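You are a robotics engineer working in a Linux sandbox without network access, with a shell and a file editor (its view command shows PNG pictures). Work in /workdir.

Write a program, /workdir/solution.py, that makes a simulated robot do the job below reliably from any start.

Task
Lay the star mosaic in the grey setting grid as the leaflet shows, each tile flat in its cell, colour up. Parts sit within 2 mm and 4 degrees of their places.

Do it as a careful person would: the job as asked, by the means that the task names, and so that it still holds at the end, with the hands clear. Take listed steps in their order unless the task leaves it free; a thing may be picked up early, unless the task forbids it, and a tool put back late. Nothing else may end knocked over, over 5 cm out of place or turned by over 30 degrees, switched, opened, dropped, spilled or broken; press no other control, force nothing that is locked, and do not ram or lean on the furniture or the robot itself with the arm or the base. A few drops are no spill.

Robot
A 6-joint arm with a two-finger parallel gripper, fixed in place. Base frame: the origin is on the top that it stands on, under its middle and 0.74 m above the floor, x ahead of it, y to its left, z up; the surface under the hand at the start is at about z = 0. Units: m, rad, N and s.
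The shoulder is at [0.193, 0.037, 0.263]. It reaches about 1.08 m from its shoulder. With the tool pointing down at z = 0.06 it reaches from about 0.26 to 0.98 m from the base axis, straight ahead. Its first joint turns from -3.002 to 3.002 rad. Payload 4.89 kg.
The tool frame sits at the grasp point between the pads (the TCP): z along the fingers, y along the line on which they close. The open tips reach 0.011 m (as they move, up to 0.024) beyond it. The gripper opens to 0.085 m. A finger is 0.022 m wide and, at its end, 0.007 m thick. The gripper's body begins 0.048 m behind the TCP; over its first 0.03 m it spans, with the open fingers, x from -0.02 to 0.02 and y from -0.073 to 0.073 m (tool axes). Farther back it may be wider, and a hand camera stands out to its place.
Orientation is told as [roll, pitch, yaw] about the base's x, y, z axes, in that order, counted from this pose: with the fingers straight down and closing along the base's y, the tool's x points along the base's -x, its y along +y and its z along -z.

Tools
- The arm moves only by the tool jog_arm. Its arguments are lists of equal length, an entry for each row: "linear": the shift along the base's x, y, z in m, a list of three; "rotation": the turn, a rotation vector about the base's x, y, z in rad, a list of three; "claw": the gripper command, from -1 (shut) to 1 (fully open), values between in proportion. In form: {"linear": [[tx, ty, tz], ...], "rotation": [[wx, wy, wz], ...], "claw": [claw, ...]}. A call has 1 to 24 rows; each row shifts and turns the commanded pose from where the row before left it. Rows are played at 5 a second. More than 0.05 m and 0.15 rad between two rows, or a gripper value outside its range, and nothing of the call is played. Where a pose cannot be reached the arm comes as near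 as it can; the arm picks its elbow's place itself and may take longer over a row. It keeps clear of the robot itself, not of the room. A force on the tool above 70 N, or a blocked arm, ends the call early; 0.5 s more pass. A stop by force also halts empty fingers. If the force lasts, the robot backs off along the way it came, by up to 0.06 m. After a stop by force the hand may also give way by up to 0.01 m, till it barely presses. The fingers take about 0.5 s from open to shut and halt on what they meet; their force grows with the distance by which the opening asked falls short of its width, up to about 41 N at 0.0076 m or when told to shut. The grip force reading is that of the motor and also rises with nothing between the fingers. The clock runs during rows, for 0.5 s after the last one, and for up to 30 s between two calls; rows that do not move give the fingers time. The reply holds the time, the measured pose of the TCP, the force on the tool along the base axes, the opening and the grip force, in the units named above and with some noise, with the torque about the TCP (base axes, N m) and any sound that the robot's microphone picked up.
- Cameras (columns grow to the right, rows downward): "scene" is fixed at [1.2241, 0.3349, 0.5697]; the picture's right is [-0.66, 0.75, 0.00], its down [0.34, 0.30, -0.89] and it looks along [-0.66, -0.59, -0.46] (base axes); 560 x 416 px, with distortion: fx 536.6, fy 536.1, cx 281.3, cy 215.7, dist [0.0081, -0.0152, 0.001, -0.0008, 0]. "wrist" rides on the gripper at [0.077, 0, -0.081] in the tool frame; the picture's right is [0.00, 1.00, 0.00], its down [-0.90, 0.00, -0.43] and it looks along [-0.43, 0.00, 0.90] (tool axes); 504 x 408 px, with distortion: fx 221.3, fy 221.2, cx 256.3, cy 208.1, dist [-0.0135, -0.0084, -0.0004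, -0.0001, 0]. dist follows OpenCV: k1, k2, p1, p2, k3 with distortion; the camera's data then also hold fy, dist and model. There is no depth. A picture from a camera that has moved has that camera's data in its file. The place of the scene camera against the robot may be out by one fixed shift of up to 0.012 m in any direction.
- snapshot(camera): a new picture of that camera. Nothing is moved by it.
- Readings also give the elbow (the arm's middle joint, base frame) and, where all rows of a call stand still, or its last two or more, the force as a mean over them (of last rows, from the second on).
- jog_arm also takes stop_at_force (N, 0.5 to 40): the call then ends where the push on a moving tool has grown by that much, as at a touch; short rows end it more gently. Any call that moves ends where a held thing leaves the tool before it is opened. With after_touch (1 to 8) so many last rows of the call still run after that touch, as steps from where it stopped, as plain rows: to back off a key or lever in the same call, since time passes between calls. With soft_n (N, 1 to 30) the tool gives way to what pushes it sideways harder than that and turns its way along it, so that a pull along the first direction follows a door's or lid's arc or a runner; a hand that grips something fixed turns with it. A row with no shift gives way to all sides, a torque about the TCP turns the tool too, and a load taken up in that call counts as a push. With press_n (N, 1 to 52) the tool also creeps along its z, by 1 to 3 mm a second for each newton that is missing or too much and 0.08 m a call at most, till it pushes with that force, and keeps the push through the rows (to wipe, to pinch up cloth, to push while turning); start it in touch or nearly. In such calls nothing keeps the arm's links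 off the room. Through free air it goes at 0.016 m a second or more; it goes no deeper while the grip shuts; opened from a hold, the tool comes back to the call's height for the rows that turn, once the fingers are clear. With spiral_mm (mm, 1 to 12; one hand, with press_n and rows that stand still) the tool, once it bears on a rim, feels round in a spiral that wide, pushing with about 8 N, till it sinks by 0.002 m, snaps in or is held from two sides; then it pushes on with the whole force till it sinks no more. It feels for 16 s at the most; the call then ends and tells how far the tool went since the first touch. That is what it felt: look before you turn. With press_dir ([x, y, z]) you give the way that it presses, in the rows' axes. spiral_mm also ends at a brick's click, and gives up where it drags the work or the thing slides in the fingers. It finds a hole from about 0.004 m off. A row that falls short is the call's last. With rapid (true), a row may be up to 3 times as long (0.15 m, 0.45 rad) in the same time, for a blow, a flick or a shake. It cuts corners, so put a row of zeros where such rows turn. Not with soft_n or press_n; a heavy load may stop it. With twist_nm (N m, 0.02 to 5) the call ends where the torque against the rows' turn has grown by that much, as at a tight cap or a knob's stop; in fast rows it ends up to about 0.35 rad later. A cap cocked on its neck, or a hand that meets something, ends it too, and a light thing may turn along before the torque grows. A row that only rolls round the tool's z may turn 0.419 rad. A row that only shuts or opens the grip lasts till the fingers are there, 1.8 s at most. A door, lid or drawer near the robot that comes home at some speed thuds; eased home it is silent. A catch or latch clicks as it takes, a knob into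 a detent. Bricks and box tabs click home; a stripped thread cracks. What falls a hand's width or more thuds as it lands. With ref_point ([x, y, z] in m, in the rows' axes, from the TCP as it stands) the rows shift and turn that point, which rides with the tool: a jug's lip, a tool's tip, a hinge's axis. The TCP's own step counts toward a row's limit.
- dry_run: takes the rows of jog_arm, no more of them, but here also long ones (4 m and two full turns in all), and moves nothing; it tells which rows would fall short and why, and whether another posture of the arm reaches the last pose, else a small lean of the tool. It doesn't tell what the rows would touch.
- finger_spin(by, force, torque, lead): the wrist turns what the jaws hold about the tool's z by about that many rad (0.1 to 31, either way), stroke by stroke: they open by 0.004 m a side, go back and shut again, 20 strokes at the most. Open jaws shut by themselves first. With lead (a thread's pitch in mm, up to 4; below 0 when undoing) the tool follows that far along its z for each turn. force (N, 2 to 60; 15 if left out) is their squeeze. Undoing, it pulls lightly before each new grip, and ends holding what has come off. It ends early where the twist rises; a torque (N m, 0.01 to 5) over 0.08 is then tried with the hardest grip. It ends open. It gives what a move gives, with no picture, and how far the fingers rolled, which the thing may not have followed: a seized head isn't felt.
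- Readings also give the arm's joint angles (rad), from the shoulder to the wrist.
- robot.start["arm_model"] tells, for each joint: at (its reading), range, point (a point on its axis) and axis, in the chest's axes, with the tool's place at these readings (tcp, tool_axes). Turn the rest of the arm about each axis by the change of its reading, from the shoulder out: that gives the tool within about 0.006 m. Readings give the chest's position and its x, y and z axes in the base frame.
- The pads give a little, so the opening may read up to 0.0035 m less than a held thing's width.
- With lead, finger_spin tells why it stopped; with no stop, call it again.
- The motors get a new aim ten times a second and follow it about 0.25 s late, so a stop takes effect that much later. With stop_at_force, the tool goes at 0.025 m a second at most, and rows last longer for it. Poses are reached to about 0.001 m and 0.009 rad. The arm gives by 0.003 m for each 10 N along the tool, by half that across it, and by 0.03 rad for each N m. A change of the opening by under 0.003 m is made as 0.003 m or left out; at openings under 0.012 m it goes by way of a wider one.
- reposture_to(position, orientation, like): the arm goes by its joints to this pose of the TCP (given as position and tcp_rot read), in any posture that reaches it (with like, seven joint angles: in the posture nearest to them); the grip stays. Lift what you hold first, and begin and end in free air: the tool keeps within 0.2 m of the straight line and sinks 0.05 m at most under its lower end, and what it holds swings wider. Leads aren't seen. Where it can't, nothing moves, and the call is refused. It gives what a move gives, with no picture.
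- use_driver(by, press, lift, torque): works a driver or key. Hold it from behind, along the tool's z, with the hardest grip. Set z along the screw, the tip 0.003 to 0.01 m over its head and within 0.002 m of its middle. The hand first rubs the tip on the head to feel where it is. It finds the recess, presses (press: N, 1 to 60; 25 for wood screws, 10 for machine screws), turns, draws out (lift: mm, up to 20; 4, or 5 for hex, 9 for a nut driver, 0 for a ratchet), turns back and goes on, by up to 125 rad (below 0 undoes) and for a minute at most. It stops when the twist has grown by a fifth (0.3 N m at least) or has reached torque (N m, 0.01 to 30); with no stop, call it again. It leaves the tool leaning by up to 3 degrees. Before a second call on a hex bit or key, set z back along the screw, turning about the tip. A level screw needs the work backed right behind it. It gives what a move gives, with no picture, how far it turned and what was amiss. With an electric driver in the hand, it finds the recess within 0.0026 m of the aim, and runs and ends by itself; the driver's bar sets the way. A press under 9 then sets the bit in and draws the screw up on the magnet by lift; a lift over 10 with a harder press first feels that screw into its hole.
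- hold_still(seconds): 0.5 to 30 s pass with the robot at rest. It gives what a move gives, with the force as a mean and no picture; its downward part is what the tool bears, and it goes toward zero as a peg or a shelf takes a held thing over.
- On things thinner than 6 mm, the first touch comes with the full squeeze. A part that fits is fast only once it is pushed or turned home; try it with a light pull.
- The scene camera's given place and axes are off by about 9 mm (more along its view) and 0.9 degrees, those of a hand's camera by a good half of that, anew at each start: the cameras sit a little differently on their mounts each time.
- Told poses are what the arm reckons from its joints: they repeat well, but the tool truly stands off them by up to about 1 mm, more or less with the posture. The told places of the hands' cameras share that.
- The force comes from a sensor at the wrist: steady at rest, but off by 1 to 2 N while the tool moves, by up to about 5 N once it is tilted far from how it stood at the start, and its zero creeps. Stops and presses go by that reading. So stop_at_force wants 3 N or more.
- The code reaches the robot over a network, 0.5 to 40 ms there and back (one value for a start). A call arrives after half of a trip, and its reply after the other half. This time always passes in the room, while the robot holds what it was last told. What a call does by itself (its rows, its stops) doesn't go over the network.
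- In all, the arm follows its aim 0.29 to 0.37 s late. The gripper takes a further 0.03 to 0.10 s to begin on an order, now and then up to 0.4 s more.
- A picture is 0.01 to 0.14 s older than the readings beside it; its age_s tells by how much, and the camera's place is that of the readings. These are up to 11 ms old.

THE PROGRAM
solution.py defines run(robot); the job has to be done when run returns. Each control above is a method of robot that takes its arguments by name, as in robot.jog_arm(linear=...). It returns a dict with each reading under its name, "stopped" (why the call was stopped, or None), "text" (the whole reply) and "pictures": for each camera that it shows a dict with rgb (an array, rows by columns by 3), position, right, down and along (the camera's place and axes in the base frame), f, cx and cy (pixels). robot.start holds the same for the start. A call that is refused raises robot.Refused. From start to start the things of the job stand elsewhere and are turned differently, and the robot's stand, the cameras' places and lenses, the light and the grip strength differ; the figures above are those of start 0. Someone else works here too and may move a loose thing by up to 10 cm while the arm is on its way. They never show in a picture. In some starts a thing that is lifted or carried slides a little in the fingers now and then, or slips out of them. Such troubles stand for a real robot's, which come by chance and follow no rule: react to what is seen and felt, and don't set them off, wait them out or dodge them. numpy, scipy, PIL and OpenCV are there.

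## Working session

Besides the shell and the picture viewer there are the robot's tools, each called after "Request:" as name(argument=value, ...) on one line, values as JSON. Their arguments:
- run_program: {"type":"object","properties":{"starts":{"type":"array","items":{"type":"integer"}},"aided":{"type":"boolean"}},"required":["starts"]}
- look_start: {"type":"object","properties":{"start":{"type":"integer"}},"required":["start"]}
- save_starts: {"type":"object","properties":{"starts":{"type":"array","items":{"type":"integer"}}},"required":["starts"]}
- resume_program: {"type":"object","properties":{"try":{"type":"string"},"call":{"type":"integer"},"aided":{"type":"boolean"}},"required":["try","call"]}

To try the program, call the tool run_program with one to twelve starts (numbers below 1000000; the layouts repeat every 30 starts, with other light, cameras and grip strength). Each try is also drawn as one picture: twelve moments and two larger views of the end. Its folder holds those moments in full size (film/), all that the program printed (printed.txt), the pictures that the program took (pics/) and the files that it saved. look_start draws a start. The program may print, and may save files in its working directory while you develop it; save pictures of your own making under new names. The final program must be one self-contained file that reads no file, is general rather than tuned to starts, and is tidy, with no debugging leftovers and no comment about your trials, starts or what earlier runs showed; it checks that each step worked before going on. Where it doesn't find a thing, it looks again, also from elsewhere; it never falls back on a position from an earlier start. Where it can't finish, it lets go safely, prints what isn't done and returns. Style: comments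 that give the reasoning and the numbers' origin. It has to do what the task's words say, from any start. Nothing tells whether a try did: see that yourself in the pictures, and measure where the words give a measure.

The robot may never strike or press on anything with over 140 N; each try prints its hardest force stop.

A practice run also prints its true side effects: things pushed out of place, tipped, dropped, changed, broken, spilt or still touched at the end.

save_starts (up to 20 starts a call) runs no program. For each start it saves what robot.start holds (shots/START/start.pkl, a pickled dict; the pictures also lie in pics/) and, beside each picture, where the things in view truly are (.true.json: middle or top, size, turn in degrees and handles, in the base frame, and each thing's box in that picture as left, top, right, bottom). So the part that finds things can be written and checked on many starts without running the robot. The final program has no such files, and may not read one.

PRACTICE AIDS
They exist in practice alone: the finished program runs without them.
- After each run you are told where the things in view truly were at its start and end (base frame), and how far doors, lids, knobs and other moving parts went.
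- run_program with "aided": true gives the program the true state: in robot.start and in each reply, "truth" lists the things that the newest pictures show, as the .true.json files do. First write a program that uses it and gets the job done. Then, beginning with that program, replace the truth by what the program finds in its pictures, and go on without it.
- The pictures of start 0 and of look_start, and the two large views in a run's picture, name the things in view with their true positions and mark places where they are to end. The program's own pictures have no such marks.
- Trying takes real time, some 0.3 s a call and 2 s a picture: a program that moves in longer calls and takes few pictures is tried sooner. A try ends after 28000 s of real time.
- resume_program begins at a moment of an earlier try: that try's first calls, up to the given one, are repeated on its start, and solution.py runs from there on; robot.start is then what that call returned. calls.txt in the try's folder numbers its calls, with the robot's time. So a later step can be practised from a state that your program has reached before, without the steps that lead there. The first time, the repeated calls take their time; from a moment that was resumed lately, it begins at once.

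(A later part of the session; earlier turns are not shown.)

```bash
cd /workdir; sed -n 1000,1420p solution.py
```

```text
# The points are 2 cm apart, so that no edge of the leaflet gets far between them.
HAND_BULK = np.vstack([
    box(np.linspace(-0.04, 0.04, 5), np.linspace(-0.05, 0.05, 6), np.linspace(-0.16, -0.08, 5)),
    box(np.linspace(-0.068, 0.1, 9), (-0.016, 0.016), (-0.062, -0.08, -0.1))])
JOINT_RADIUS, ELBOW_RADIUS = 0.06, 0.08
# Parts of the robot's stand, as measured in pictures, and places from which to see under it.
SLAB = box((-0.2, 0.16), (-0.21, 0.14), (0.07, 0.10))
POLE = box((-0.16, -0.07), (-0.19, -0.1), (0.1, 1.5))
UNDER_SLAB = at_height([(0.02, -0.18), (0.13, -0.15), (0.13, 0.08), (0.05, 0.12)], 0.02)
ROW_GRAIN = np.array([1e-4] * 3 + [np.radians(0.01)] * 3)   # the robot rounds each row to this


def fence(corners, margin):
    """The planes that bound a convex solid, moved outward by `margin`."""
    return ConvexHull(corners).equations - [0, 0, 0, margin]


def clearance(points, fences):
    """No more than the points' least distance from these solids; negative inside one."""
    return min((points @ planes[:, :3].T + planes[:, 3]).max(1).min() for planes in fences)


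def robot_solids(shoulder):
    """The robot's pedestal, the slab on it, its column and the pole behind that."""
    ring = np.array([turn_z(k * np.pi / 6)[:, 0] for k in range(12)])
    column = at_height(shoulder, 0.1) + 0.075 * ring
    return [np.vstack([0.11 * ring, 0.11 * ring + 0.07 * UP]),
            SLAB, np.vstack([column, column + 0.24 * UP]), POLE]


class Arm:
    """The robot with its newest readings. Rows add up on the commanded pose, so that is
    kept track of as `aim`; `arrived` is where the last journey ended. `load` holds the corners of a carried tile, in the tool frame.
    On its way, all of the hand and its load stay above `level`."""

    def __init__(self, robot):
        self.robot = robot
        self.kinematics = Kinematics(robot.start)
        self.fences = [fence(solid, 0.005) for solid in robot_solids(self.kinematics.shoulder)]
        self.mount, self.gains = np.zeros(6), np.ones(3)
        self.load, self.level = np.zeros((0, 3)), TRAVEL_Z
        self.asked = MAX_OPENING
        self.note(robot.start)
        self.aim, self.arrived, self.landings = self.pose, self.pose, 1

    def note(self, reading):
        self.reading = reading
        self.pose = tool_pose(reading)
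        self.opening = reading["gripper_width"]
        self.force = np.array(reading["wrist_force"])
        self.joints = np.array(reading["joint angles"])[self.kinematics.used]
        self.posture = OUTWARD if self.joints[4] > 0 else INWARD

    def bearing(self, point):
        return np.arctan2(*(point - self.kinematics.shoulder)[1::-1])

    def look(self):
        picture = self.robot.snapshot(camera="wrist")["pictures"]["wrist"]
        return View(picture, self.reading, self.mount, self.gains)

    def rows(self, poses, step, swing=0.13):
        """Shifts and turns, no larger than `step` and `swing`, that lead through `poses`."""
        rows = []
        for before, after in zip(poses, poses[1:]):
            change = np.r_[after.p - before.p, turn_of(after.R @ before.R.T)]
            count = int(max(np.linalg.norm(change[:3]) / step,
                            np.linalg.norm(change[3:]) / swing)) + 1
            rows += [change / count] * count
        return np.array(rows)

    def arguments(self, rows):
        return dict(linear=rows[:, :3].tolist(), rotation=rows[:, 3:].tolist(),
                    claw=[2 * self.asked / MAX_OPENING - 1] * len(rows))

    def play(self, rows, opening=None, **options):
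        """Returns whether the arm was stopped, or fell short."""
        if opening is not None:
            self.asked = float(np.clip(opening, 0, MAX_OPENING))
        rows = np.diff(np.rint(np.cumsum(rows, 0) / ROW_GRAIN), axis=0, prepend=0) * ROW_GRAIN
        # A last row at rest lets the arm, which follows 0.35 s late, settle for the readings.
        rows = np.vstack([rows, np.zeros(6)])
        for first in range(0, len(rows), 24):
            self.note(self.robot.jog_arm(**self.arguments(rows[first:first + 24]), **options))
            if self.reading["stopped"]:
                break
        for row in rows:
            self.aim = Pose(turn(row[3:]) @ self.aim.R, self.aim.p + row[:3])
        off = self.aim.inverse() @ self.pose
        stopped = bool(self.reading["stopped"]) or np.linalg.norm(off.p) > 0.005
        # After a stop only the readings tell the commanded pose. The joints' dead band puts
        # each landing up to 0.5 mm beside it, so the landings since then are averaged.
        self.landings = 1 if stopped or "press_n" in options else min(self.landings + 1, 8)
        self.aim = self.aim.nudged(np.r_[turn_of(off.R), off.p] / self.landings)
        return stopped

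    def move(self, poses, opening=None, step=0.045):
        """Go through `poses` in straight lines."""
        if self.play(self.rows([self.aim] + poses, step), opening):
            raise Trouble(f"the arm did not get through: {self.reading['stopped']}")

    def feel(self, target, opening=None, slow=0.012):
        """Go to `target`, the last `slow` of the way in 2 mm rows, which stop gently.
        Returns whether it touched something, with 4 N, twice the sensor's error in motion."""
        way = target.p - self.aim.p
        near = target.shifted(-unit(way) * min(slow, np.linalg.norm(way)))
        rows = np.vstack([self.rows([self.aim, near], 0.02), self.rows([near, target], 0.002)])
        return self.play(rows, opening, stop_at_force=4)

    def rise(self, first=0.0):
        """Go up to the level of travel: by `first` straight up, then back along the tool's
        axis, and straight up again where the arm cannot go farther back. If neither will do,
        it leaves by the way it came."""
        start, outline = self.aim.shifted(first * UP), self.outline(self.opening)
        height = max(0, self.level - start(outline)[:, 2].min())
        for share in (1, 0.6, 0.3, 0):
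            corner = start.shifted(share * height * start.R[:, 2] / start.R[2, 2])
            path = [start, corner, corner.shifted((1 - share) * height * UP)]
            if start.tilt < 0.05 or height < 0.002 or (
                    all(self.clear_joints(pose, self.posture, outline) is not None for pose in path[1:])
                    and self.in_reach(path, ())):
                break
        else:
            back = self.arrived.shifted(max(0, self.level - self.arrived(outline)[:, 2].min()) * UP)
            path = [start, start.shifted(height / 2 * UP), back]
        self.move(path, step=0.02)

    def grip(self, opening):
        self.move([self.aim], opening)

    def outline(self, opening):
        parts = hand_boxes(opening)
        between = [(link[:-4] + link[4:]) / 2 for link in parts[2:]]
        return np.vstack(parts + between + [HAND_BULK, self.load])

    def clear_joints(self, pose, posture, outline, margin=0.0):
        """The joint angles for this pose if the arm can stand there, else None."""
        solution = self.kinematics.solve(pose, posture)
        if solution is None or not self.kinematics.allows(solution[0]):
            return None
        joints, (elbow, *wrist) = solution
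        links = np.vstack([np.linspace(elbow, wrist[0], 5), wrist])
        if (clearance(pose(outline), self.fences) > margin
                and clearance(links, self.fences) > JOINT_RADIUS
                and clearance(elbow[None], self.fences) > ELBOW_RADIUS
                and links[:, 2].min() > TRAVEL_Z + JOINT_RADIUS):
            return joints
        return None

    def in_reach(self, path, then):
        """The robot's own word on this path, which also covers its links meeting each other."""
        picked = [path[k] for k in np.unique(np.linspace(0, len(path) - 1, 12).astype(int))]
        rows = self.rows([self.aim, *picked, *then], 1.0, 2.0)
        return "fall short" not in self.robot.dry_run(**self.arguments(rows))["text"]

    def paths(self, target, outline):
        """Clear paths to `target` in the present posture, the lowest first. They follow the
        joints' straight line, so the wrist unwinds within its range, but at a set height."""
        ends = [self.kinematics.solve(pose, self.posture) for pose in (self.aim, target)]
        first, last = (self.joints if end is None else end[0] for end in ends)
        count = int(max(np.abs(last - first).max() / 0.11,
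                        np.linalg.norm(target.p - self.aim.p) / 0.035)) + 1
        shares = np.arange(1, count + 1) / count
        poses = [self.kinematics.pose_at(first + share * (last - first)) for share in shares]
        # The path keeps 12 mm more room than it must, if it can. Where the arm has been
        # stopped outside its own bounds, it has two steps to get back into them.
        room = min(clearance(pose(outline), self.fences) for pose in (self.aim, target)) - 0.002
        checked = 1 if self.clear_joints(self.aim, self.posture, outline, room) is not None else 3
        for margin, floor in itertools.product((0.012, 0), (self.level, 0.12, 0.2, 0.31)):
            path = []
            for share, pose in zip(np.r_[0, shares], [self.aim] + poses):
                z = max(self.aim.p[2] + share * (target.p[2] - self.aim.p[2]),
                        floor - (outline @ pose.R[2]).min())
                path.append(Pose(pose.R, at_height(pose.p, z)))
            if all(self.clear_joints(pose, self.posture, outline, min(margin, room)) is not None
                   for pose in path[checked:]):
                # The arm cuts corners, so it rests a row where the path turns up or down.
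                rise = [path[0]] * 2 if path[0].p[2] > self.aim.p[2] + 0.004 else []
                sink = [path[-1], target] if path[-1].p[2] > target.p[2] + 0.004 else []
                yield rise + path[1:] + sink

    def travel(self, target, posture, opening=None, then=()):
        """Go to `target` by a clear path, provided that the poses `then` can follow it.
        Returns whether there was such a path."""
        outline = self.outline(self.opening if opening is None else opening)
        if any(self.clear_joints(pose, posture, outline) is None for pose in (target, *then)):
            return False
        if posture != self.posture and not self.change_posture(posture):
            return False
        for path in itertools.islice(self.paths(target, outline), 2):
            if self.in_reach(path, then):
                self.move(path, opening)
                self.arrived = target
                return True
        return False

    def change_posture(self, posture):
        """Fold the wrist over at the nearest place where its swing is clear of everything."""
        outline = self.outline(self.opening)
        places = [(bearing, radius) for bearing in np.arange(-1.4, 1.41, 0.2)
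                  for radius in (0.36, 0.44)]
        for bearing, radius in sorted(places, key=lambda place: abs(place[0] - self.joints[0])):
            point = at_height(self.kinematics.shoulder, 0.2) + radius * turn_z(bearing)[:, 0]
            poses = [Pose(turn_z(bearing - side * np.pi / 2) @ TOOL_DOWN, point)
                     for side in (self.posture, posture)]
            first, last = (self.clear_joints(pose, side, outline)
                           for pose, side in zip(poses, (self.posture, posture)))
            if first is None or last is None:
                continue
            swing = [self.kinematics.pose_at(joints) for joints in np.linspace(first, last, 13)]
            if min(clearance(pose(outline), self.fences) for pose in swing) < 0.03:
                continue
            if not self.travel(poses[0], self.posture):
                continue
            try:
                self.note(self.robot.reposture_to(
                    position=point.tolist(), like=self.kinematics.as_read(last),
                    orientation=Rotation.from_matrix(poses[1].R @ TOOL_DOWN).as_euler("xyz").tolist()))
            except self.robot.Refused:
                continue
            self.aim, self.landings = self.pose, 1
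            return self.posture == posture
        return False


# ---------------------------------------------------------------- grasps
# The pads first hold 2.5 mm behind the finger tips, so 4 mm is the least for a pinch. A
# deeper one lets a tile slide a little without being lost, but with the tips resting on its
# neighbours it is then let go as far over its seat.
PINCH, LEAST_PINCH = 0.010, 0.004
HAND_FLOOR = BOARD_THICK + 0.005    # all of the hand but its fingers stays above this
PROBE_OPENING = 0.008       # the two tips side by side fit on the narrowest tile


class Tile:
    """A loose tile as last seen; `trust`, from 0 to 1, tells how clearly."""

    def __init__(self, kind, pose, trust):
        self.kind, self.pose, self.trust = kind, pose, trust
        self.failures = 0

    def covers(self, point):
        """Whether the point lies over the tile's face or within 5 mm of it."""
        local = self.pose.inverse()(point)
        beside = ((local - self.kind.rim) * self.kind.outward).sum(1).max()
        return beside < 0.005 and abs(local[2]) < 0.025

    @property
    def flat(self):
        return self.pose.R[2, 2] > np.cos(0.01)

    @property
    def solid(self):
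        return self.pose(self.kind.solid)

    def tops(self):
        """Points of its upper surface: over its middle, then 0.6 of the way to its corners and
        to the middles of its sides."""
        middle, planes = self.solid.mean(0), fence(self.solid, 0)
        corners = self.kind.corners - TILE_THICK / 2 * UP
        outer = self.pose(np.vstack([corners, (corners + np.roll(corners, 1, 0)) / 2]))
        points, planes = np.vstack([middle, middle + 0.6 * (outer - middle)]), planes[planes[:, 2] > 0.1]
        return points - np.outer(((points @ planes[:, :3].T + planes[:, 3]) / planes[:, 2]).max(1), UP)


class Grasp:
    """The tool's pose on a tile, given in the tile's frame. `held` is the tile's pose in the
    tool's frame once the pads have pulled it flush. Only a grasp at no cost is upright and
    can set the tile. It reaches `depth` past the tile's edge, and still holds if the tool
    stops short by `give`."""

    def __init__(self, tool, flush, width, depth=PINCH, cost=0.0):
        self.tool, self.held, self.width = tool, flush.inverse(), width
        self.cost, self.give, self.upright = cost, depth - LEAST_PINCH, bool(cost == 0)
        # 5.5 mm of play a side, and more where the pads come askew.
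        askew = abs(tool.R[:, 2] @ flush.R[:, 1])
        self.opening = min(width + 0.011 + 0.02 * askew, MAX_OPENING)

    def has_room(self, tool, opening, clutter):
        """Whether the hand, so far open, gets to 2 mm more than the least pinch. The fingers
        thicken above their ends, for which 1.5 mm is allowed."""
        shallow = tool.shifted(min(0, 0.002 - self.give) * tool.R[:, 2])
        fingers = shallow(tip_points(self.width, opening + 0.003))
        rest = tool(np.vstack(hand_boxes(opening)[2:] + [HAND_BULK]))
        return clearance(np.vstack([fingers, rest]), clutter) > 0 and rest[:, 2].min() > HAND_FLOOR


def tool_at(axes, tips, width):
    """The tool's pose that has its finger tips' middle at the point `tips`."""
    return Pose(axes, tips - axes[:, 2] * tip_reach(width))


def upright_grasps(kind):
    tools = [tool_at(grip.frame.R @ TOOL_DOWN, grip.frame.p - PINCH * UP, grip.width)
             for grip in kind.grips]
    return [Grasp(tool, tool, grip.width) for tool, grip in zip(tools, kind.grips)]


def tip_points(width, opening):
    """Points on the two finger tips, open and closed, in the tool frame."""
    return np.vstack([box((-PAD_HALF, 0, PAD_HALF),
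                          np.outer((1, -1), (gap / 2, gap / 2 + PAD_THICK)).ravel(),
                          (tip_reach(gap),)) for gap in (width, opening)])


PROBE_TIPS = tip_points(PROBE_OPENING, PROBE_OPENING)
LEAN_STEP = np.radians(7.5)
PITCHES = LEAN_STEP * np.arange(-9, 10)
PITCHED = np.array([TOOL_DOWN @ turn([0, pitch, 0]) for pitch in PITCHES])
ROLLS = np.radians([45, -45, 50, -50, 54, -54])     # any more, and a finger meets the ground
HOPELESS = 10


def plain_costs(kind, ups):
    """What it costs to let a tile go whose frame has these directions up. Each kind falls face
    up from 44 degrees. A short tile may also be stood on end, to topple onto a side."""
    standing = (ups[:, 2] > -0.1) & (kind.radius < 0.05)
    return np.where(ups[:, 2] > 0.72, 2 - 2 * ups[:, 2],
                    np.where(standing, 2.5 - 1.5 * ups[:, 2], HOPELESS))


def rolling_costs(kind, held, roll):
    """What it costs to lean a tile sideways past its balance, so that it rolls from one of its
    faces onto the next: from a side to face up, or from face down to a side."""
    before, after = ((turn([quarter * np.sign(roll), 0, 0]) @ PITCHED)[:, 2] @ held.R
                     for quarter in (0, np.pi / 2))
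    steady = np.maximum(*((ups @ kind.normals.T).min(1) for ups in (before, after)))
    above, aside = (-(ups @ (kind.solid - kind.solid.mean(0)).T).min(1) for ups in (before, after))
    falls = abs(roll) > np.arctan2(aside, above) + np.radians(4)
    costs = np.where(after[:, 2] > 0.9, 0.4, np.where(before[:, 2] < -0.9, 2, HOPELESS))
    return np.where(falls & (steady < -0.999), costs + 0.01 * abs(roll), HOPELESS)


class Lowering:
    """The best way to lay down a tile that is held so: the tool's `axes`, whether the tile is
    then `rolled`, the `opening` that lets it go, and the `cost` of it all."""

    def __init__(self, kind, held, width):
        self.kind, self.held, boxes = kind, held, hand_boxes(width)
        pads, rest, ways = np.vstack(boxes[:2]), np.vstack(boxes[2:] + [HAND_BULK]), []
        for roll in (0, *ROLLS):
            axes = turn([roll, 0, 0]) @ PITCHED
            foot = (axes[:, 2] @ held(kind.solid).T).min(1)
            # The hand has to clear a board, unless it rolls the tile, which it does in the open.
            clear = (((axes[:, 2] @ pads.T).min(1) > foot - (0.001 if roll else 0.004))
                     & ((axes[:, 2] @ rest.T).min(1) > foot + (0.003 if roll else 0.011)))
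            costs = 2 * HOPELESS * ~clear + 0.001 * np.abs(PITCHES) + (
                rolling_costs(kind, held, roll) if roll
                else plain_costs(kind, axes[:, 2] @ held.R))
            best = costs.argmin()
            ways.append((costs[best] + 0.5 * abs(PITCHES[best]), axes[best], bool(roll)))
        self.cost, self.axes, self.rolled = min(ways, key=lambda way: way[0])
        toppling = self.axes[2] @ held.R[:, 2] < 0.72
        self.opening = width + 0.004 if self.rolled else MAX_OPENING if toppling else width + 0.014

    def release(self, tool):
        """The way of the opened hand from this pose, and the tile's pose after it. A tile that
        rolls leans on the lower finger, which is drawn out from under it."""
        pose = tool @ self.held
        if not self.rolled:
            return [tool], levelled(pose)
        ahead = -unit(at_height(tool.R[:, 1] * tool.R[2, 1], 0))
        solid = pose(self.kind.solid)
        edge = solid[solid[:, 2].argmin()]
        fall = turn(angle_of(abs(tool.R[2, 1])) * np.cross(UP, ahead))
        # Each millimetre that the finger rises under the tile turns it back by 6 degrees.
        path = [tool.shifted(0.005 * ahead), tool.shifted(0.035 * ahead + 0.002 * UP)]
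        return path, Pose(fall, edge - fall @ edge) @ pose


def deep_grasp(tile, grip, flush, roll, deepest):
    """The grasp with the pads turned by `roll` from the axes `flush`, as deep as the ground
    allows, up to `deepest`; or None if that is too little."""
    axes = flush @ turn([roll, 0, 0])
    world = tile.pose.R @ axes
    if world[2, 2] > -0.55:
        return None
    weights = np.exp(-grip.patch @ flush[:, 2] / 0.004)
    anchor = weights @ grip.patch / weights.sum()
    tips = anchor + grip.width / 2 * abs(np.sin(roll)) * axes[:, 2]
    points = tip_points(grip.width, grip.width + 0.011)

    def depth_to(level):
        lowest = (tile.pose @ tool_at(axes, tips, grip.width))(points)[:, 2].min()
        return (level - lowest) / world[2, 2]

    # A tile on the table may lie against a board, which then stops a finger. The lower
    # corner of a leaning pad gets deepest, so the hold is moved to 5.5 mm from that.
    ground = tile.solid[:, 2].min()
    board = max(ground, BOARD_THICK)
    if depth_to(board) < 0.007 and abs(world[2, 0]) > 0.2:
        tips = tips + 0.0055 * np.sign(world[2, 0]) * axes[:, 0]
    depth = min(deepest, depth_to(ground + 0.002))
    if depth < 0.0045:
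        return None
    cost = 1 + angle_of(-world[2, 2]) + 4 * abs(roll) + 150 * np.clip(0.007 - depth_to(board), 0, 0.01)
    tool = tool_at(axes, tips + depth * axes[:, 2], grip.width)
    return Grasp(tool, Pose(flush @ axes.T, anchor) @ tool.shifted(-anchor), grip.width, depth,
                 cost)


def fetching_grasps(tile):
    """Deep grasps with a leaning tool, for a tile that does not lie flat and face up, or
    lies where the upright tool cannot go."""
    kind, grasps = tile.kind, []
    for grip, steps in itertools.product(kind.grips + kind.spare, range(-24, 24)):
        flush = grip.frame.R @ turn([0, steps * LEAN_STEP, 0]) @ TOOL_DOWN
        if tile.pose.R[2] @ flush[:, 2] > -0.2:
            continue
        # For rolling, the lower finger has to end 11.5 mm short of the edge that stands.
        room = (kind.solid @ flush[:, 2]).max() - (grip.patch @ flush[:, 2]).min()
        for deepest in (0.009, np.clip(room - 0.0115, 0.0045, 0.009)):
            own = list(filter(None, (deep_grasp(tile, grip, flush, roll, deepest)
                                     for roll in (0, -0.15, 0.15, -0.3, 0.3, -0.5, 0.5))))
            if own and (cost := Lowering(kind, own[0].held, grip.width).cost) < HOPELESS:
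                for grasp in own:
                    grasp.cost += cost + (grip in kind.spare)
                grasps += own
                break
    return grasps
```

```bash
cd /workdir; sed -n 1420,1830p solution.py
```

```text
# ---------------------------------------------------------------- looking round
# Leans of the tool for a look, as turns about the line from the robot's column and across it.
# A negative turn across the line points the tool outward, which adds to the reach.
LEANS = [(0, 0), (0, -0.3), (0, 0.3), (0.3, 0), (-0.3, 0),
         (0, -0.6), (0, 0.6), (0.6, 0), (-0.6, 0), (0.45, 0.45), (-0.45, 0.45),
         (0, -0.85), (0, 0.85), (0.35, 0.78), (-0.35, 0.78), (0.6, 0.6), (-0.6, 0.6)]
ROOM_STEP = 0.005
HIGH_LOOK = 0.52            # from this far the whole hand stays above the leaflet's top


def sight_pose(point, distance, axes):
    """The tool's pose that shows `point` in the middle of what the fingers leave free of the
    picture, 0.25 rad from the tool's axis."""
    sight = distance * np.array([-np.sin(0.25), 0, np.cos(0.25)])
    return Pose(axes, point - axes @ (sight + CAMERA_ON_TOOL.p))


class Scene:
    """What is known of the table, and the looks that find it out."""

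    def __init__(self, arm):
        self.arm = arm
        self.grid = self.leaflet = None
        self.floor = FLOOR_Z    # the height of the grid's floor
        self.boards = []        # their corners
        self.laid = []          # (kind, number of the cell)
        self.tiles = []
        self.fallen = set()     # the kinds of which a tile has been lost from the hand
        self.surveys = []
        self.screens = robot_solids(arm.kinematics.shoulder)[:3]   # they hide the table

    def cell(self, kind, index):
        return self.grid @ kind.cells[index]

    def free_cells(self, kind):
        return [index for index in range(4) if (kind, index) not in self.laid]

    def cell_near(self, tile):
        """The number of the free cell that this tile, face up, misses by less than 8 mm, or None."""
        for index in self.free_cells(tile.kind) if tile.pose.R[2, 2] > 0.7 else ():
            cell = self.cell(tile.kind, index)
            over = Pose(levelled(tile.pose).R, at_height(tile.pose.p, cell.p[2]))
            if tile.kind.apart(over, cell) < 0.008 and tile.pose.p[2] < cell.p[2] + 0.012:
                return index
        return None

    def cell_holding(self, tile):
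        """If this is a bar that lies in a cell on its side, that cell's pose."""
        if tile.kind is BAR and tile.pose.tilt > 0.5:
            for cell in (self.cell(BAR, index) for index in self.free_cells(BAR)):
                off = cell.inverse()(tile.solid.mean(0)) + TILE_THICK / 2 * UP
                if np.all(np.abs(off) < (0.025, 0.012, 0.012)):
                    return cell
        return None

    def laid_solids(self, only=None):
        return [self.cell(kind, index)(kind.solid) for kind, index in self.laid
                if only in (None, kind)]

    def hidden(self, view, kind):
        """The pixels in which no loose tile of this kind is to be sought."""
        return grown(view.hand, 2) | view.outline(self.screens + self.laid_solids(kind), 1)

    def tool_axes(self, point, yaws=None, leans=LEANS):
        """Ways to hold the tool over this point: upright first, and with the least turn."""
        if yaws is None:
            yaws = self.arm.aim.yaw + np.radians([180, 225, 135, 270, 90, 315, 45, 0])
        return [turn(turn_z(self.arm.bearing(point)) @ at_height(lean, 0)) @ turn_z(yaw) @ TOOL_DOWN
                for lean, yaw in itertools.product(leans, yaws)]

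    def look_at(self, point, distance, yaws=None, leans=LEANS, wanted=None):
        """A view of `point` from the first pose that can be reached and whose line of sight,
        back from the point, is `wanted`; or None."""
        arm = self.arm
        opening = None if len(arm.load) else MAX_OPENING
        postures = [OUTWARD] if arm.posture == OUTWARD else [INWARD] + [OUTWARD] * (not len(arm.load))
        outline = arm.outline(arm.opening)
        # The robot's slab overhangs the table. Sights that pass it with 12 mm to spare go first.
        for margin, axes in itertools.product((0.012, 0), self.tool_axes(point, yaws, leans)):
            pose = sight_pose(point, distance, axes)
            passing = clearance(np.linspace(point, pose(CAMERA_ON_TOOL.p), 80), [fence(SLAB, 0)])
            if pose(outline)[:, 2].min() < TRAVEL_Z or passing < margin:
                continue
            if wanted and not wanted(unit(pose(CAMERA_ON_TOOL.p) - point)):
                continue
            if any(arm.travel(pose, posture, opening) for posture in postures):
                return arm.look()
        return None

    def lookouts(self, first, further=()):
        """The point `first`, then points that cover all that the arm can reach, nearest first."""
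        points = [at_height(self.arm.kinematics.shoulder, 0) + radius * turn_z(bearing)[:, 0]
                  for radius, step in ((0.38, 0.8), (0.78, 0.45))
                  for bearing in step * np.arange(-4, 5) if abs(bearing) < 1.9] + list(further)
        return [at_height(first, 0)] + sorted(points, key=lambda p: np.linalg.norm(p - first))

    def find_grid(self):
        """Seek the grid from the lookouts, at first or after it has been moved."""
        for point in self.lookouts(np.array([0.45, -0.15, 0]) if self.grid is None else self.grid.p):
            view = self.look_at(point, HIGH_LOOK, leans=LEANS[:2])
            grid = view and search_grid(view, self.laid, np.radians(np.arange(0, 90, 3)))
            if grid is None:
                continue
            if self.grid is not None:
                # Keep the cells' numbers: of the four quarter turns take the nearest.
                twist = turn_of(grid.R @ self.grid.R.T)[2]
                grid = Pose(turn_z(wrap(twist, np.pi / 2)) @ self.grid.R, grid.p)
            if self.refit_grid(view, grid, [], (5, 3, 2), 0.01):
                return view
        raise Stuck("the grid is not to be seen")

    def refit_grid(self, view, grid, solids, reaches, spread):
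        """Measure the grid anew in this view, near `grid`. Returns whether it was there."""
        grid = Pose(grid.R, at_height(grid.p, self.floor))
        laid = [(grid @ kind.cells[index])(kind.solid) for kind, index in self.laid]
        hidden = view.hand | view.outline(laid + solids + self.screens)
        grid, share, count = refine_grid(view, grid, hidden, reaches, spread)
        if share < 0.5 or count < 25:
            return False
        self.grid = grid
        return True

    def check_grid(self, view, solids=()):
        """Whether this close view shows the grid where it was; if not, it is sought anew."""
        if self.refit_grid(view, self.grid, list(solids), (5, 2.5, 1.5), 0.003):
            return True
        self.find_grid()
        return False

    def find_leaflet(self, views):
        """Find the leaflet, which stands beside the grid and faces it, to 3 cm."""
        guesses = [[*(self.grid.p + away * turn_z(bearing)[:, 1])[:2], bearing + skew]
                   for bearing in np.radians(np.arange(0, 360, 5))
                   for away in (0.16, 0.2, 0.24, 0.28, 0.32) for skew in (-0.3, 0, 0.3)]
        for point in self.lookouts(self.grid.p)[1:5]:
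            pose, score = fit_sheet(views, paper, LEAFLET, LEAFLET_LEAN, guesses, 0.012)
            if score > 0.36:
                break
            views += filter(None, [self.look_at(point, HIGH_LOOK, leans=LEANS[:2])])
        self.set_leaflet(pose, 0.03)

    def set_leaflet(self, pose, margin):
        """Its stand fills the space behind it."""
        self.leaflet, sheet = pose, pose(LEAFLET)
        behind = at_height(sheet[2:], 0) - 0.06 * unit(at_height(pose.R[:, 2], 0))
        self.screens[3:] = [np.vstack([sheet, behind])]
        self.arm.fences[4:] = [fence(self.screens[3], margin)]

    def calibrate(self):
        """Find the camera's mount from views of the empty grid all round, some leaning.
        Returns these views."""
        arm, views = self.arm, []
        yaws = arm.bearing(self.grid.p) + np.linspace(-2.9, 2.3, 7)
        for number, yaw in enumerate(yaws if arm.joints[5] > 0 else yaws[::-1]):
            views += filter(None, [self.look_at(self.grid.p, 0.23, [yaw],
                                                np.roll(LEANS[:5], -number, 0))])
        if len(views) < 3:
            raise Trouble("the grid cannot be seen from enough sides")
        mount, grid, share = calibrate(views, self.grid, arm.mount)
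        if share < 0.75:
            raise Trouble("the views of the grid do not agree")
        arm.mount, self.grid, self.floor = mount, grid, grid.p[2]
        arm.gains = arm.gains * white_balance(views, self.grid)
        return views

    @property
    def base(self):
        """The grid as two solids: its wooden base, and its plate up to the top of the ribs."""
        return [self.grid(box((-half, half), (-half, half), (-FLOOR_Z, top)))
                for half, top in ((WOOD_HALF, -WOOD_BELOW), (PLATE_HALF, RIB_HIGH))]

    def over_grid(self, point, margin=0.0):
        return np.abs(self.grid.inverse()(point)[:2]).max() < WOOD_HALF + margin

    def highest_rest(self, point):
        """The highest level on which a loose tile can rest at this point."""
        return FLOOR_Z + TILE_THICK if self.over_grid(point, 0.04) else BOARD_THICK

    def body_maps(self, view, hidden, kind):
        """Laid white tiles would pass for the grey of any other, so they are left out."""
        whites = view.outline(self.laid_solids(WHITE), 1)
        return view.body_maps(kind, hidden | whites, self.base[1])

    def floor_level(self, view, hidden, image):
        """The image's level on the grid's floor, in the square cells that are seen."""
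        pixels = view.project(self.grid(np.array([cell.p * [1, 1, 0] for cell in SQUARE.cells])))
        columns, rows = np.int32(pixels[view.shows(pixels, hidden)]).T
        return np.median(cv2.blur(image, (5, 5))[rows, columns]) if len(rows) else np.inf

    def spots(self, view, hidden, image, least, centre, half):
        """The patches in the image that are seen steeply enough and are within reach."""
        return [spot for spot in tile_spots(view, image, least, hidden, centre, half)
                if np.linalg.norm(view.rise(spot[0])) < 2.2 and np.linalg.norm(spot[0]) < 1.2]

    def face_spots(self, view, hidden, kind, centre, half):
        """Patches of this colour. On the grid a white one has to stand out from the grey
        floor by a sixth or more."""
        image = view.likeness(kind)
        spots = self.spots(view, hidden, image, kind.least, centre, half)
        if kind is not WHITE:
            return spots
        floor = self.floor_level(view, hidden, image)
        return [(point, floor - 0.1 if self.over_grid(point) else low, high)
                for point, low, high in spots if high > floor + 0.15 or not self.over_grid(point)]

    def body_spots(self, view, hidden, maps, centre, half):
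        return self.spots(view, hidden, np.ascontiguousarray(maps[..., 0]), 0.75, centre, half)

    def shows_back(self, view, tile):
        """Whether a white tile that lies flat has its grey back up. The green of its face is
        1.2 times the red of wood or more, and 1.8 times that of the table; its back's is about
        1.0 and 1.4 times that. On the grid, the face is a fifth brighter than the floor.
        Above 230 the picture begins to clip; then the face is the likelier side."""
        kind, hidden = tile.kind, self.hidden(view, tile.kind)
        columns, rows = np.int32(np.clip(view.project(tile.pose(0.4 * kind.rim)), 0, view.size - 1)).T
        green = np.median(view.rgb[rows, columns, 1])
        if green > 230:
            return False
        if self.over_grid(tile.pose.p):
            return green < 1.2 * self.floor_level(view, hidden, view.rgb[..., 1].copy()) < np.inf
        ring = np.vstack([tile.pose(kind.rim + away * kind.outward) for away in (0.02, 0.03)])
        pixels = view.project(at_height(ring, BOARD_THICK / 2))
        bare = view.shows(pixels, hidden | view.outline(self.solids(), 3))
        columns, rows = np.int32(pixels[bare]).T
        least = view.rgb[rows, columns, 0] * np.where(wood(view)[rows, columns] > 0.5, 1.14, 1.7)
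        return len(least) > 8 and green < np.median(least)

    def enter(self, tile):
        """Put a tile on the list, in place of what was known less surely of the same one."""
        known = [other for other in self.tiles if other.kind is tile.kind and other is not tile
                 and (other.covers(tile.pose.p) or tile.covers(other.pose.p))]
        if all(tile.trust >= other.trust for other in known):
            tile.failures = max(other.failures for other in known + [tile])
            self.tiles = [other for other in self.tiles if other not in known + [tile]] + [tile]

    def note_tiles(self, view, kinds, centre, half):
        """Enter the tiles whose faces this view shows, taking them as flat for now."""
        for kind in kinds:
            hidden, found = self.hidden(view, kind), []
            for spot in self.face_spots(view, hidden, kind, centre, half):
                point, low, high = spot
                if any(tile.covers(point) for tile in found):
                    continue
                pose, score = guess_flat(view, hidden, kind, spot, self.highest_rest(point))
                pose, fit = refine_tile([view], [hidden], kind, pose, LYING / 2, (2, 1.5))
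                trust = score * (0.2 + 0.7 * fit) * min(1, (high - low) / 0.6)
                # The grey sides of other tiles get a trust of up to a third as white faces.
                least = 0 if kind is not WHITE else 0.3 if self.over_grid(point) else 0.5
                if score > 0.35 and trust > least:
                    found.append(Tile(kind, levelled(pose), trust))
            for tile in found:
                self.enter(tile)

    def note_bodies(self, view, kind, centre, half):
        """Enter what this view shows of tiles of this kind that lie some other way up."""
        hidden = self.hidden(view, kind)
        maps = self.body_maps(view, hidden, kind)
        for point, *_ in self.body_spots(view, hidden, maps, centre, half)[:16]:
            if not any(tile.covers(point) for tile in self.tiles if tile.trust > 0.5):
                pose, score = BODIES[kind].guess([view], [maps], point, self.highest_rest(point))
                if score > 0.55:
                    self.enter(Tile(kind, pose, 0.7 * score))

    def measurements(self, tile, views):
        """Poses that these views give for the tile, the likeliest first, each with the number
        of views that agree on it. If the tile has been moved, they are of others near by."""
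        kind, view = tile.kind, views[-1]
        hiddens = [self.hidden(each, kind) for each in views]
        # The outline of a white face is less telling, as it lacks a hue.
        good_fit = 0.85 if kind is WHITE and not self.over_grid(tile.pose.p) else 0.8
        if tile.trust == 1 and (len(views) > 1 or self.over_grid(tile.pose.p)):
            pose, fit, count = settle_tile(views, hiddens, kind, tile.pose)
            if fit > good_fit and count >= min(2, len(views)):
                yield pose, count
        maps = [self.body_maps(each, hidden, kind) for each, hidden in zip(views, hiddens)]
        middle = tile.solid.mean(0)
        others = [other for other in self.tiles if other is not tile and other.trust > 0.5]
        tries = [(spot, True) for spot in self.face_spots(view, hiddens[-1], kind, middle, 0.16)]
        tries += [(spot, False) for spot in self.body_spots(view, hiddens[-1], maps[-1], middle, 0.16)]
        tries = [(spot, coloured) for spot, coloured in tries if tile.covers(spot[0]) or not any(
            other.covers(spot[0]) for other in others if other.kind is kind or not coloured)]
        tries.sort(key=lambda entry: np.linalg.norm(entry[0][0] - middle) - 0.03 * entry[1])
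        for spot, coloured in tries[:5]:
            point, highest = spot[0], self.highest_rest(spot[0])
            face, fit, count = (measure_face(views, hiddens, kind, spot, highest) if coloured
                                else (None, 0, 0))
            if fit > good_fit:
                yield face, count
            # Views from before the tile was found elsewhere may not show it.
            showing = [entry for entry in zip(views, hiddens, maps) if entry[0] is view
                       or entry[0].shows(entry[0].project(point[None]), entry[1], 20)[0]]
            pose, score = measure_body(*zip(*showing), kind, point, highest)
            if score > (0.45 if len(showing) > 1 else 0.52):
                yield pose, len(showing)
            if fit > good_fit - 0.15 and face.tilt < 0.01:
                yield face, count

    def measure(self, tile, views):
        """Measure the tile in these views. Returns the number of those that agree on it."""
        for pose, count in self.measurements(tile, views):
            middle = pose(tile.kind.solid).mean(0, keepdims=True)
            if any(clearance(middle, [fence(solid, 0)]) < 0 for solid in self.laid_solids()):
                continue        # a laid tile has been taken for it
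            tile.pose, tile.trust = pose, 1.0
            self.enter(tile)
            if tile.kind is WHITE:
                # Of a white tile only the brightness tells face from back, and only if level.
                if pose.R[2, 2] < -0.3:
                    tile.pose = pose @ WHITE.turned_over
                if tile.flat and WHITE in self.fallen and self.shows_back(views[-1], tile):
                    tile.pose = tile.pose @ WHITE.turned_over
            return count
        return 0

    def survey(self):
        """Look over the boards, which lie on either side of the grid, along the leaflet."""
        self.boards = []
        for side in (1, -1):
            point = at_height(self.grid.p + side * 0.3 * self.leaflet.R[:, 0], 0)
            view = self.look_at(point, 0.45)
            if view:
                self.surveys.append(view)
                self.note_tiles(view, KINDS, point, 0.42)
                guesses = [(point + shift)[:2].tolist() + [self.leaflet.yaw]
                           for shift in box(*[np.linspace(-0.16, 0.16, 21)] * 2, (0,))]
                pose, score = fit_sheet([view], wood, BOARD, np.eye(3), guesses, 0.005,
                                        self.screens + self.base)
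                self.boards += [pose(BOARD)] if score > 0.25 else []

    def measure_leaflet(self, views):
        """With the calibrated camera the leaflet is found to 5 mm."""
        guess = [*self.leaflet.p[:2], self.leaflet.yaw]
        self.set_leaflet(fit_sheet(views, paper, LEAFLET, LEAFLET_LEAN, [guess], 0.003)[0], 0.008)

    def solids(self, without=None):
        """The grid, the laid tiles and those of the loose ones that are surely there."""
        return self.base + self.laid_solids() + [
            tile.solid for tile in self.tiles if tile is not without and tile.trust > 0.5]

    def ways_out(self, tile):
        """Shifts that slide this tile into the open, the best first. It is kept from running
        into anything, and from going up onto a board."""
        middle, shoulder = tile.solid.mean(0), self.arm.kinematics.shoulder
        rim = at_height(np.vstack([tile.solid, tile.pose(tile.kind.rim[::2])]), 0)
        shifts = np.array([[length * turn_z(heading)[:, 0] for length in np.arange(0, 0.25, 0.01)]
                           for heading in self.grid.yaw + np.radians(np.arange(0, 360, 7.5))])
        blocked, room = 0, 0.05
        for number, solid in enumerate(self.boards + self.solids(tile) + self.screens):
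            planes = fence(prism(solid, -1, 1), 0)
            if solid[:, 2].max() < middle[2] + 0.004 and clearance(middle[None], [planes]) < 0:
                continue        # the tile lies on this one
            gaps = ((shifts[:, :, None] + rim) @ planes[:, :3].T + planes[:, 3]).max(3).min(2)
            # The pose is 2 mm unsure, and what overlaps from the start does no harm.
            blocked = np.maximum(blocked, np.minimum(gaps[:, :1], 0) - 0.002 - gaps)
            room = np.minimum(room, gaps + 0.04 * (number < len(self.boards)))
        # The upright tool works best 0.35 to 0.75 m from the robot's column, ahead of it,
        # and 0.4 m or more from the pole.
        reach, apart = (np.linalg.norm((middle + shifts - point)[..., :2], axis=2)
                        for point in (shoulder, POLE.mean(0)))
        awkward = sum(np.maximum(excess, 0) for excess in (
            np.abs(reach - 0.55) - 0.2, (shoulder - middle - shifts)[..., 0] + 0.03, 0.4 - apart))
        chance = np.random.default_rng(tile.failures).random((len(shifts), 1))
        costs = (8 * np.maximum.accumulate(blocked, 1) - room + 0.12 * np.linalg.norm(shifts, axis=2)
                 + 0.3 * awkward + 0.003 * tile.failures * chance)
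        # One shift for each heading, of 2 cm or more.
        best = 2 + costs[:, 2:].argmin(1)
        order = np.argsort(costs[np.arange(len(best)), best])
        return shifts[order, best[order]]

    def room(self):
        """A lattice of points on the table, and how far each is from anything but bare wood."""
        free = False
        for view in self.surveys:
            hidden = view.hand | view.outline(self.screens, 4)
            rgb, valid, world = view.from_above(cv2.GaussianBlur(view.rgb, (0, 0), 1.5), hidden,
                                                self.grid.p, 0.6, ROOM_STEP, 0.0)
            # Table and wood are brown, unlike the floor of the room; any edge shows in the hue.
            hue = rgb / (rgb.sum(2, keepdims=True) + 25)
            uneven = cv2.morphologyEx(hue, cv2.MORPH_GRADIENT, np.ones((3, 3))).max(2) > 0.02
            free = free | valid & ~uneven & (hue[..., 0] - hue[..., 1] > 0.035)
        free = np.uint8(free & (np.abs(self.grid.inverse()(world)[..., :2]).max(2) > WOOD_HALF))
        for tile in self.tiles:
            if tile.trust > 0.3:
                corners = (tile.solid - world[0, 0])[:, :2] / ROOM_STEP
                cv2.fillConvexPoly(free, cv2.convexHull(np.int32(np.rint(corners))), 0)
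        free[[0, -1]] = free[:, [0, -1]] = 0
        return world, ROOM_STEP * cv2.distanceTransform(free, cv2.DIST_L2, 5)

    def free_places(self, rim, start):
        """Points and turns at which a shape with this rim has 20 mm of room all round, which
        the fingers need. They lie well inside the upright tool's reach of 0.28 to 0.94 m from
        the robot's column, and come in the order of the detour between `start` and the grid.
        Last come those behind the leaflet, and those so far round that the elbow nears the pole."""
        world, room = self.room()
        points = world[::5, ::5].reshape(-1, 3)
        reach = np.linalg.norm((points - self.arm.kinematics.shoulder)[:, :2], axis=1)
        points = points[(reach > 0.36) & (reach < 0.82)]
        behind = (points - self.leaflet.p) @ self.leaflet.R[:, 2] < 0.03
        far_round = points[:, 0] < self.arm.kinematics.shoulder[0] + 0.05
        detour = (np.linalg.norm(points - start, axis=1) + 0.6 * behind + 0.3 * far_round
                  + 1.2 * np.linalg.norm(points - self.grid.p, axis=1))
        places = []
        for yaw in np.radians(np.arange(-180, 180, 30)):
            at = np.float32((points[:, None] + rim @ turn_z(yaw).T - world[0, 0]) / ROOM_STEP)
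            least = cv2.remap(room, at[..., 0], at[..., 1], cv2.INTER_LINEAR).min(1)
            # Up to 15 mm more room is worth a detour.
            costs = detour + 0.03 * abs(yaw) - 10 * np.minimum(least, 0.035)
            places += [(costs[k], points[k], yaw) for k in np.flatnonzero(least > 0.02)]
        return [place[1:] for place in sorted(places, key=lambda place: place[0])]
```

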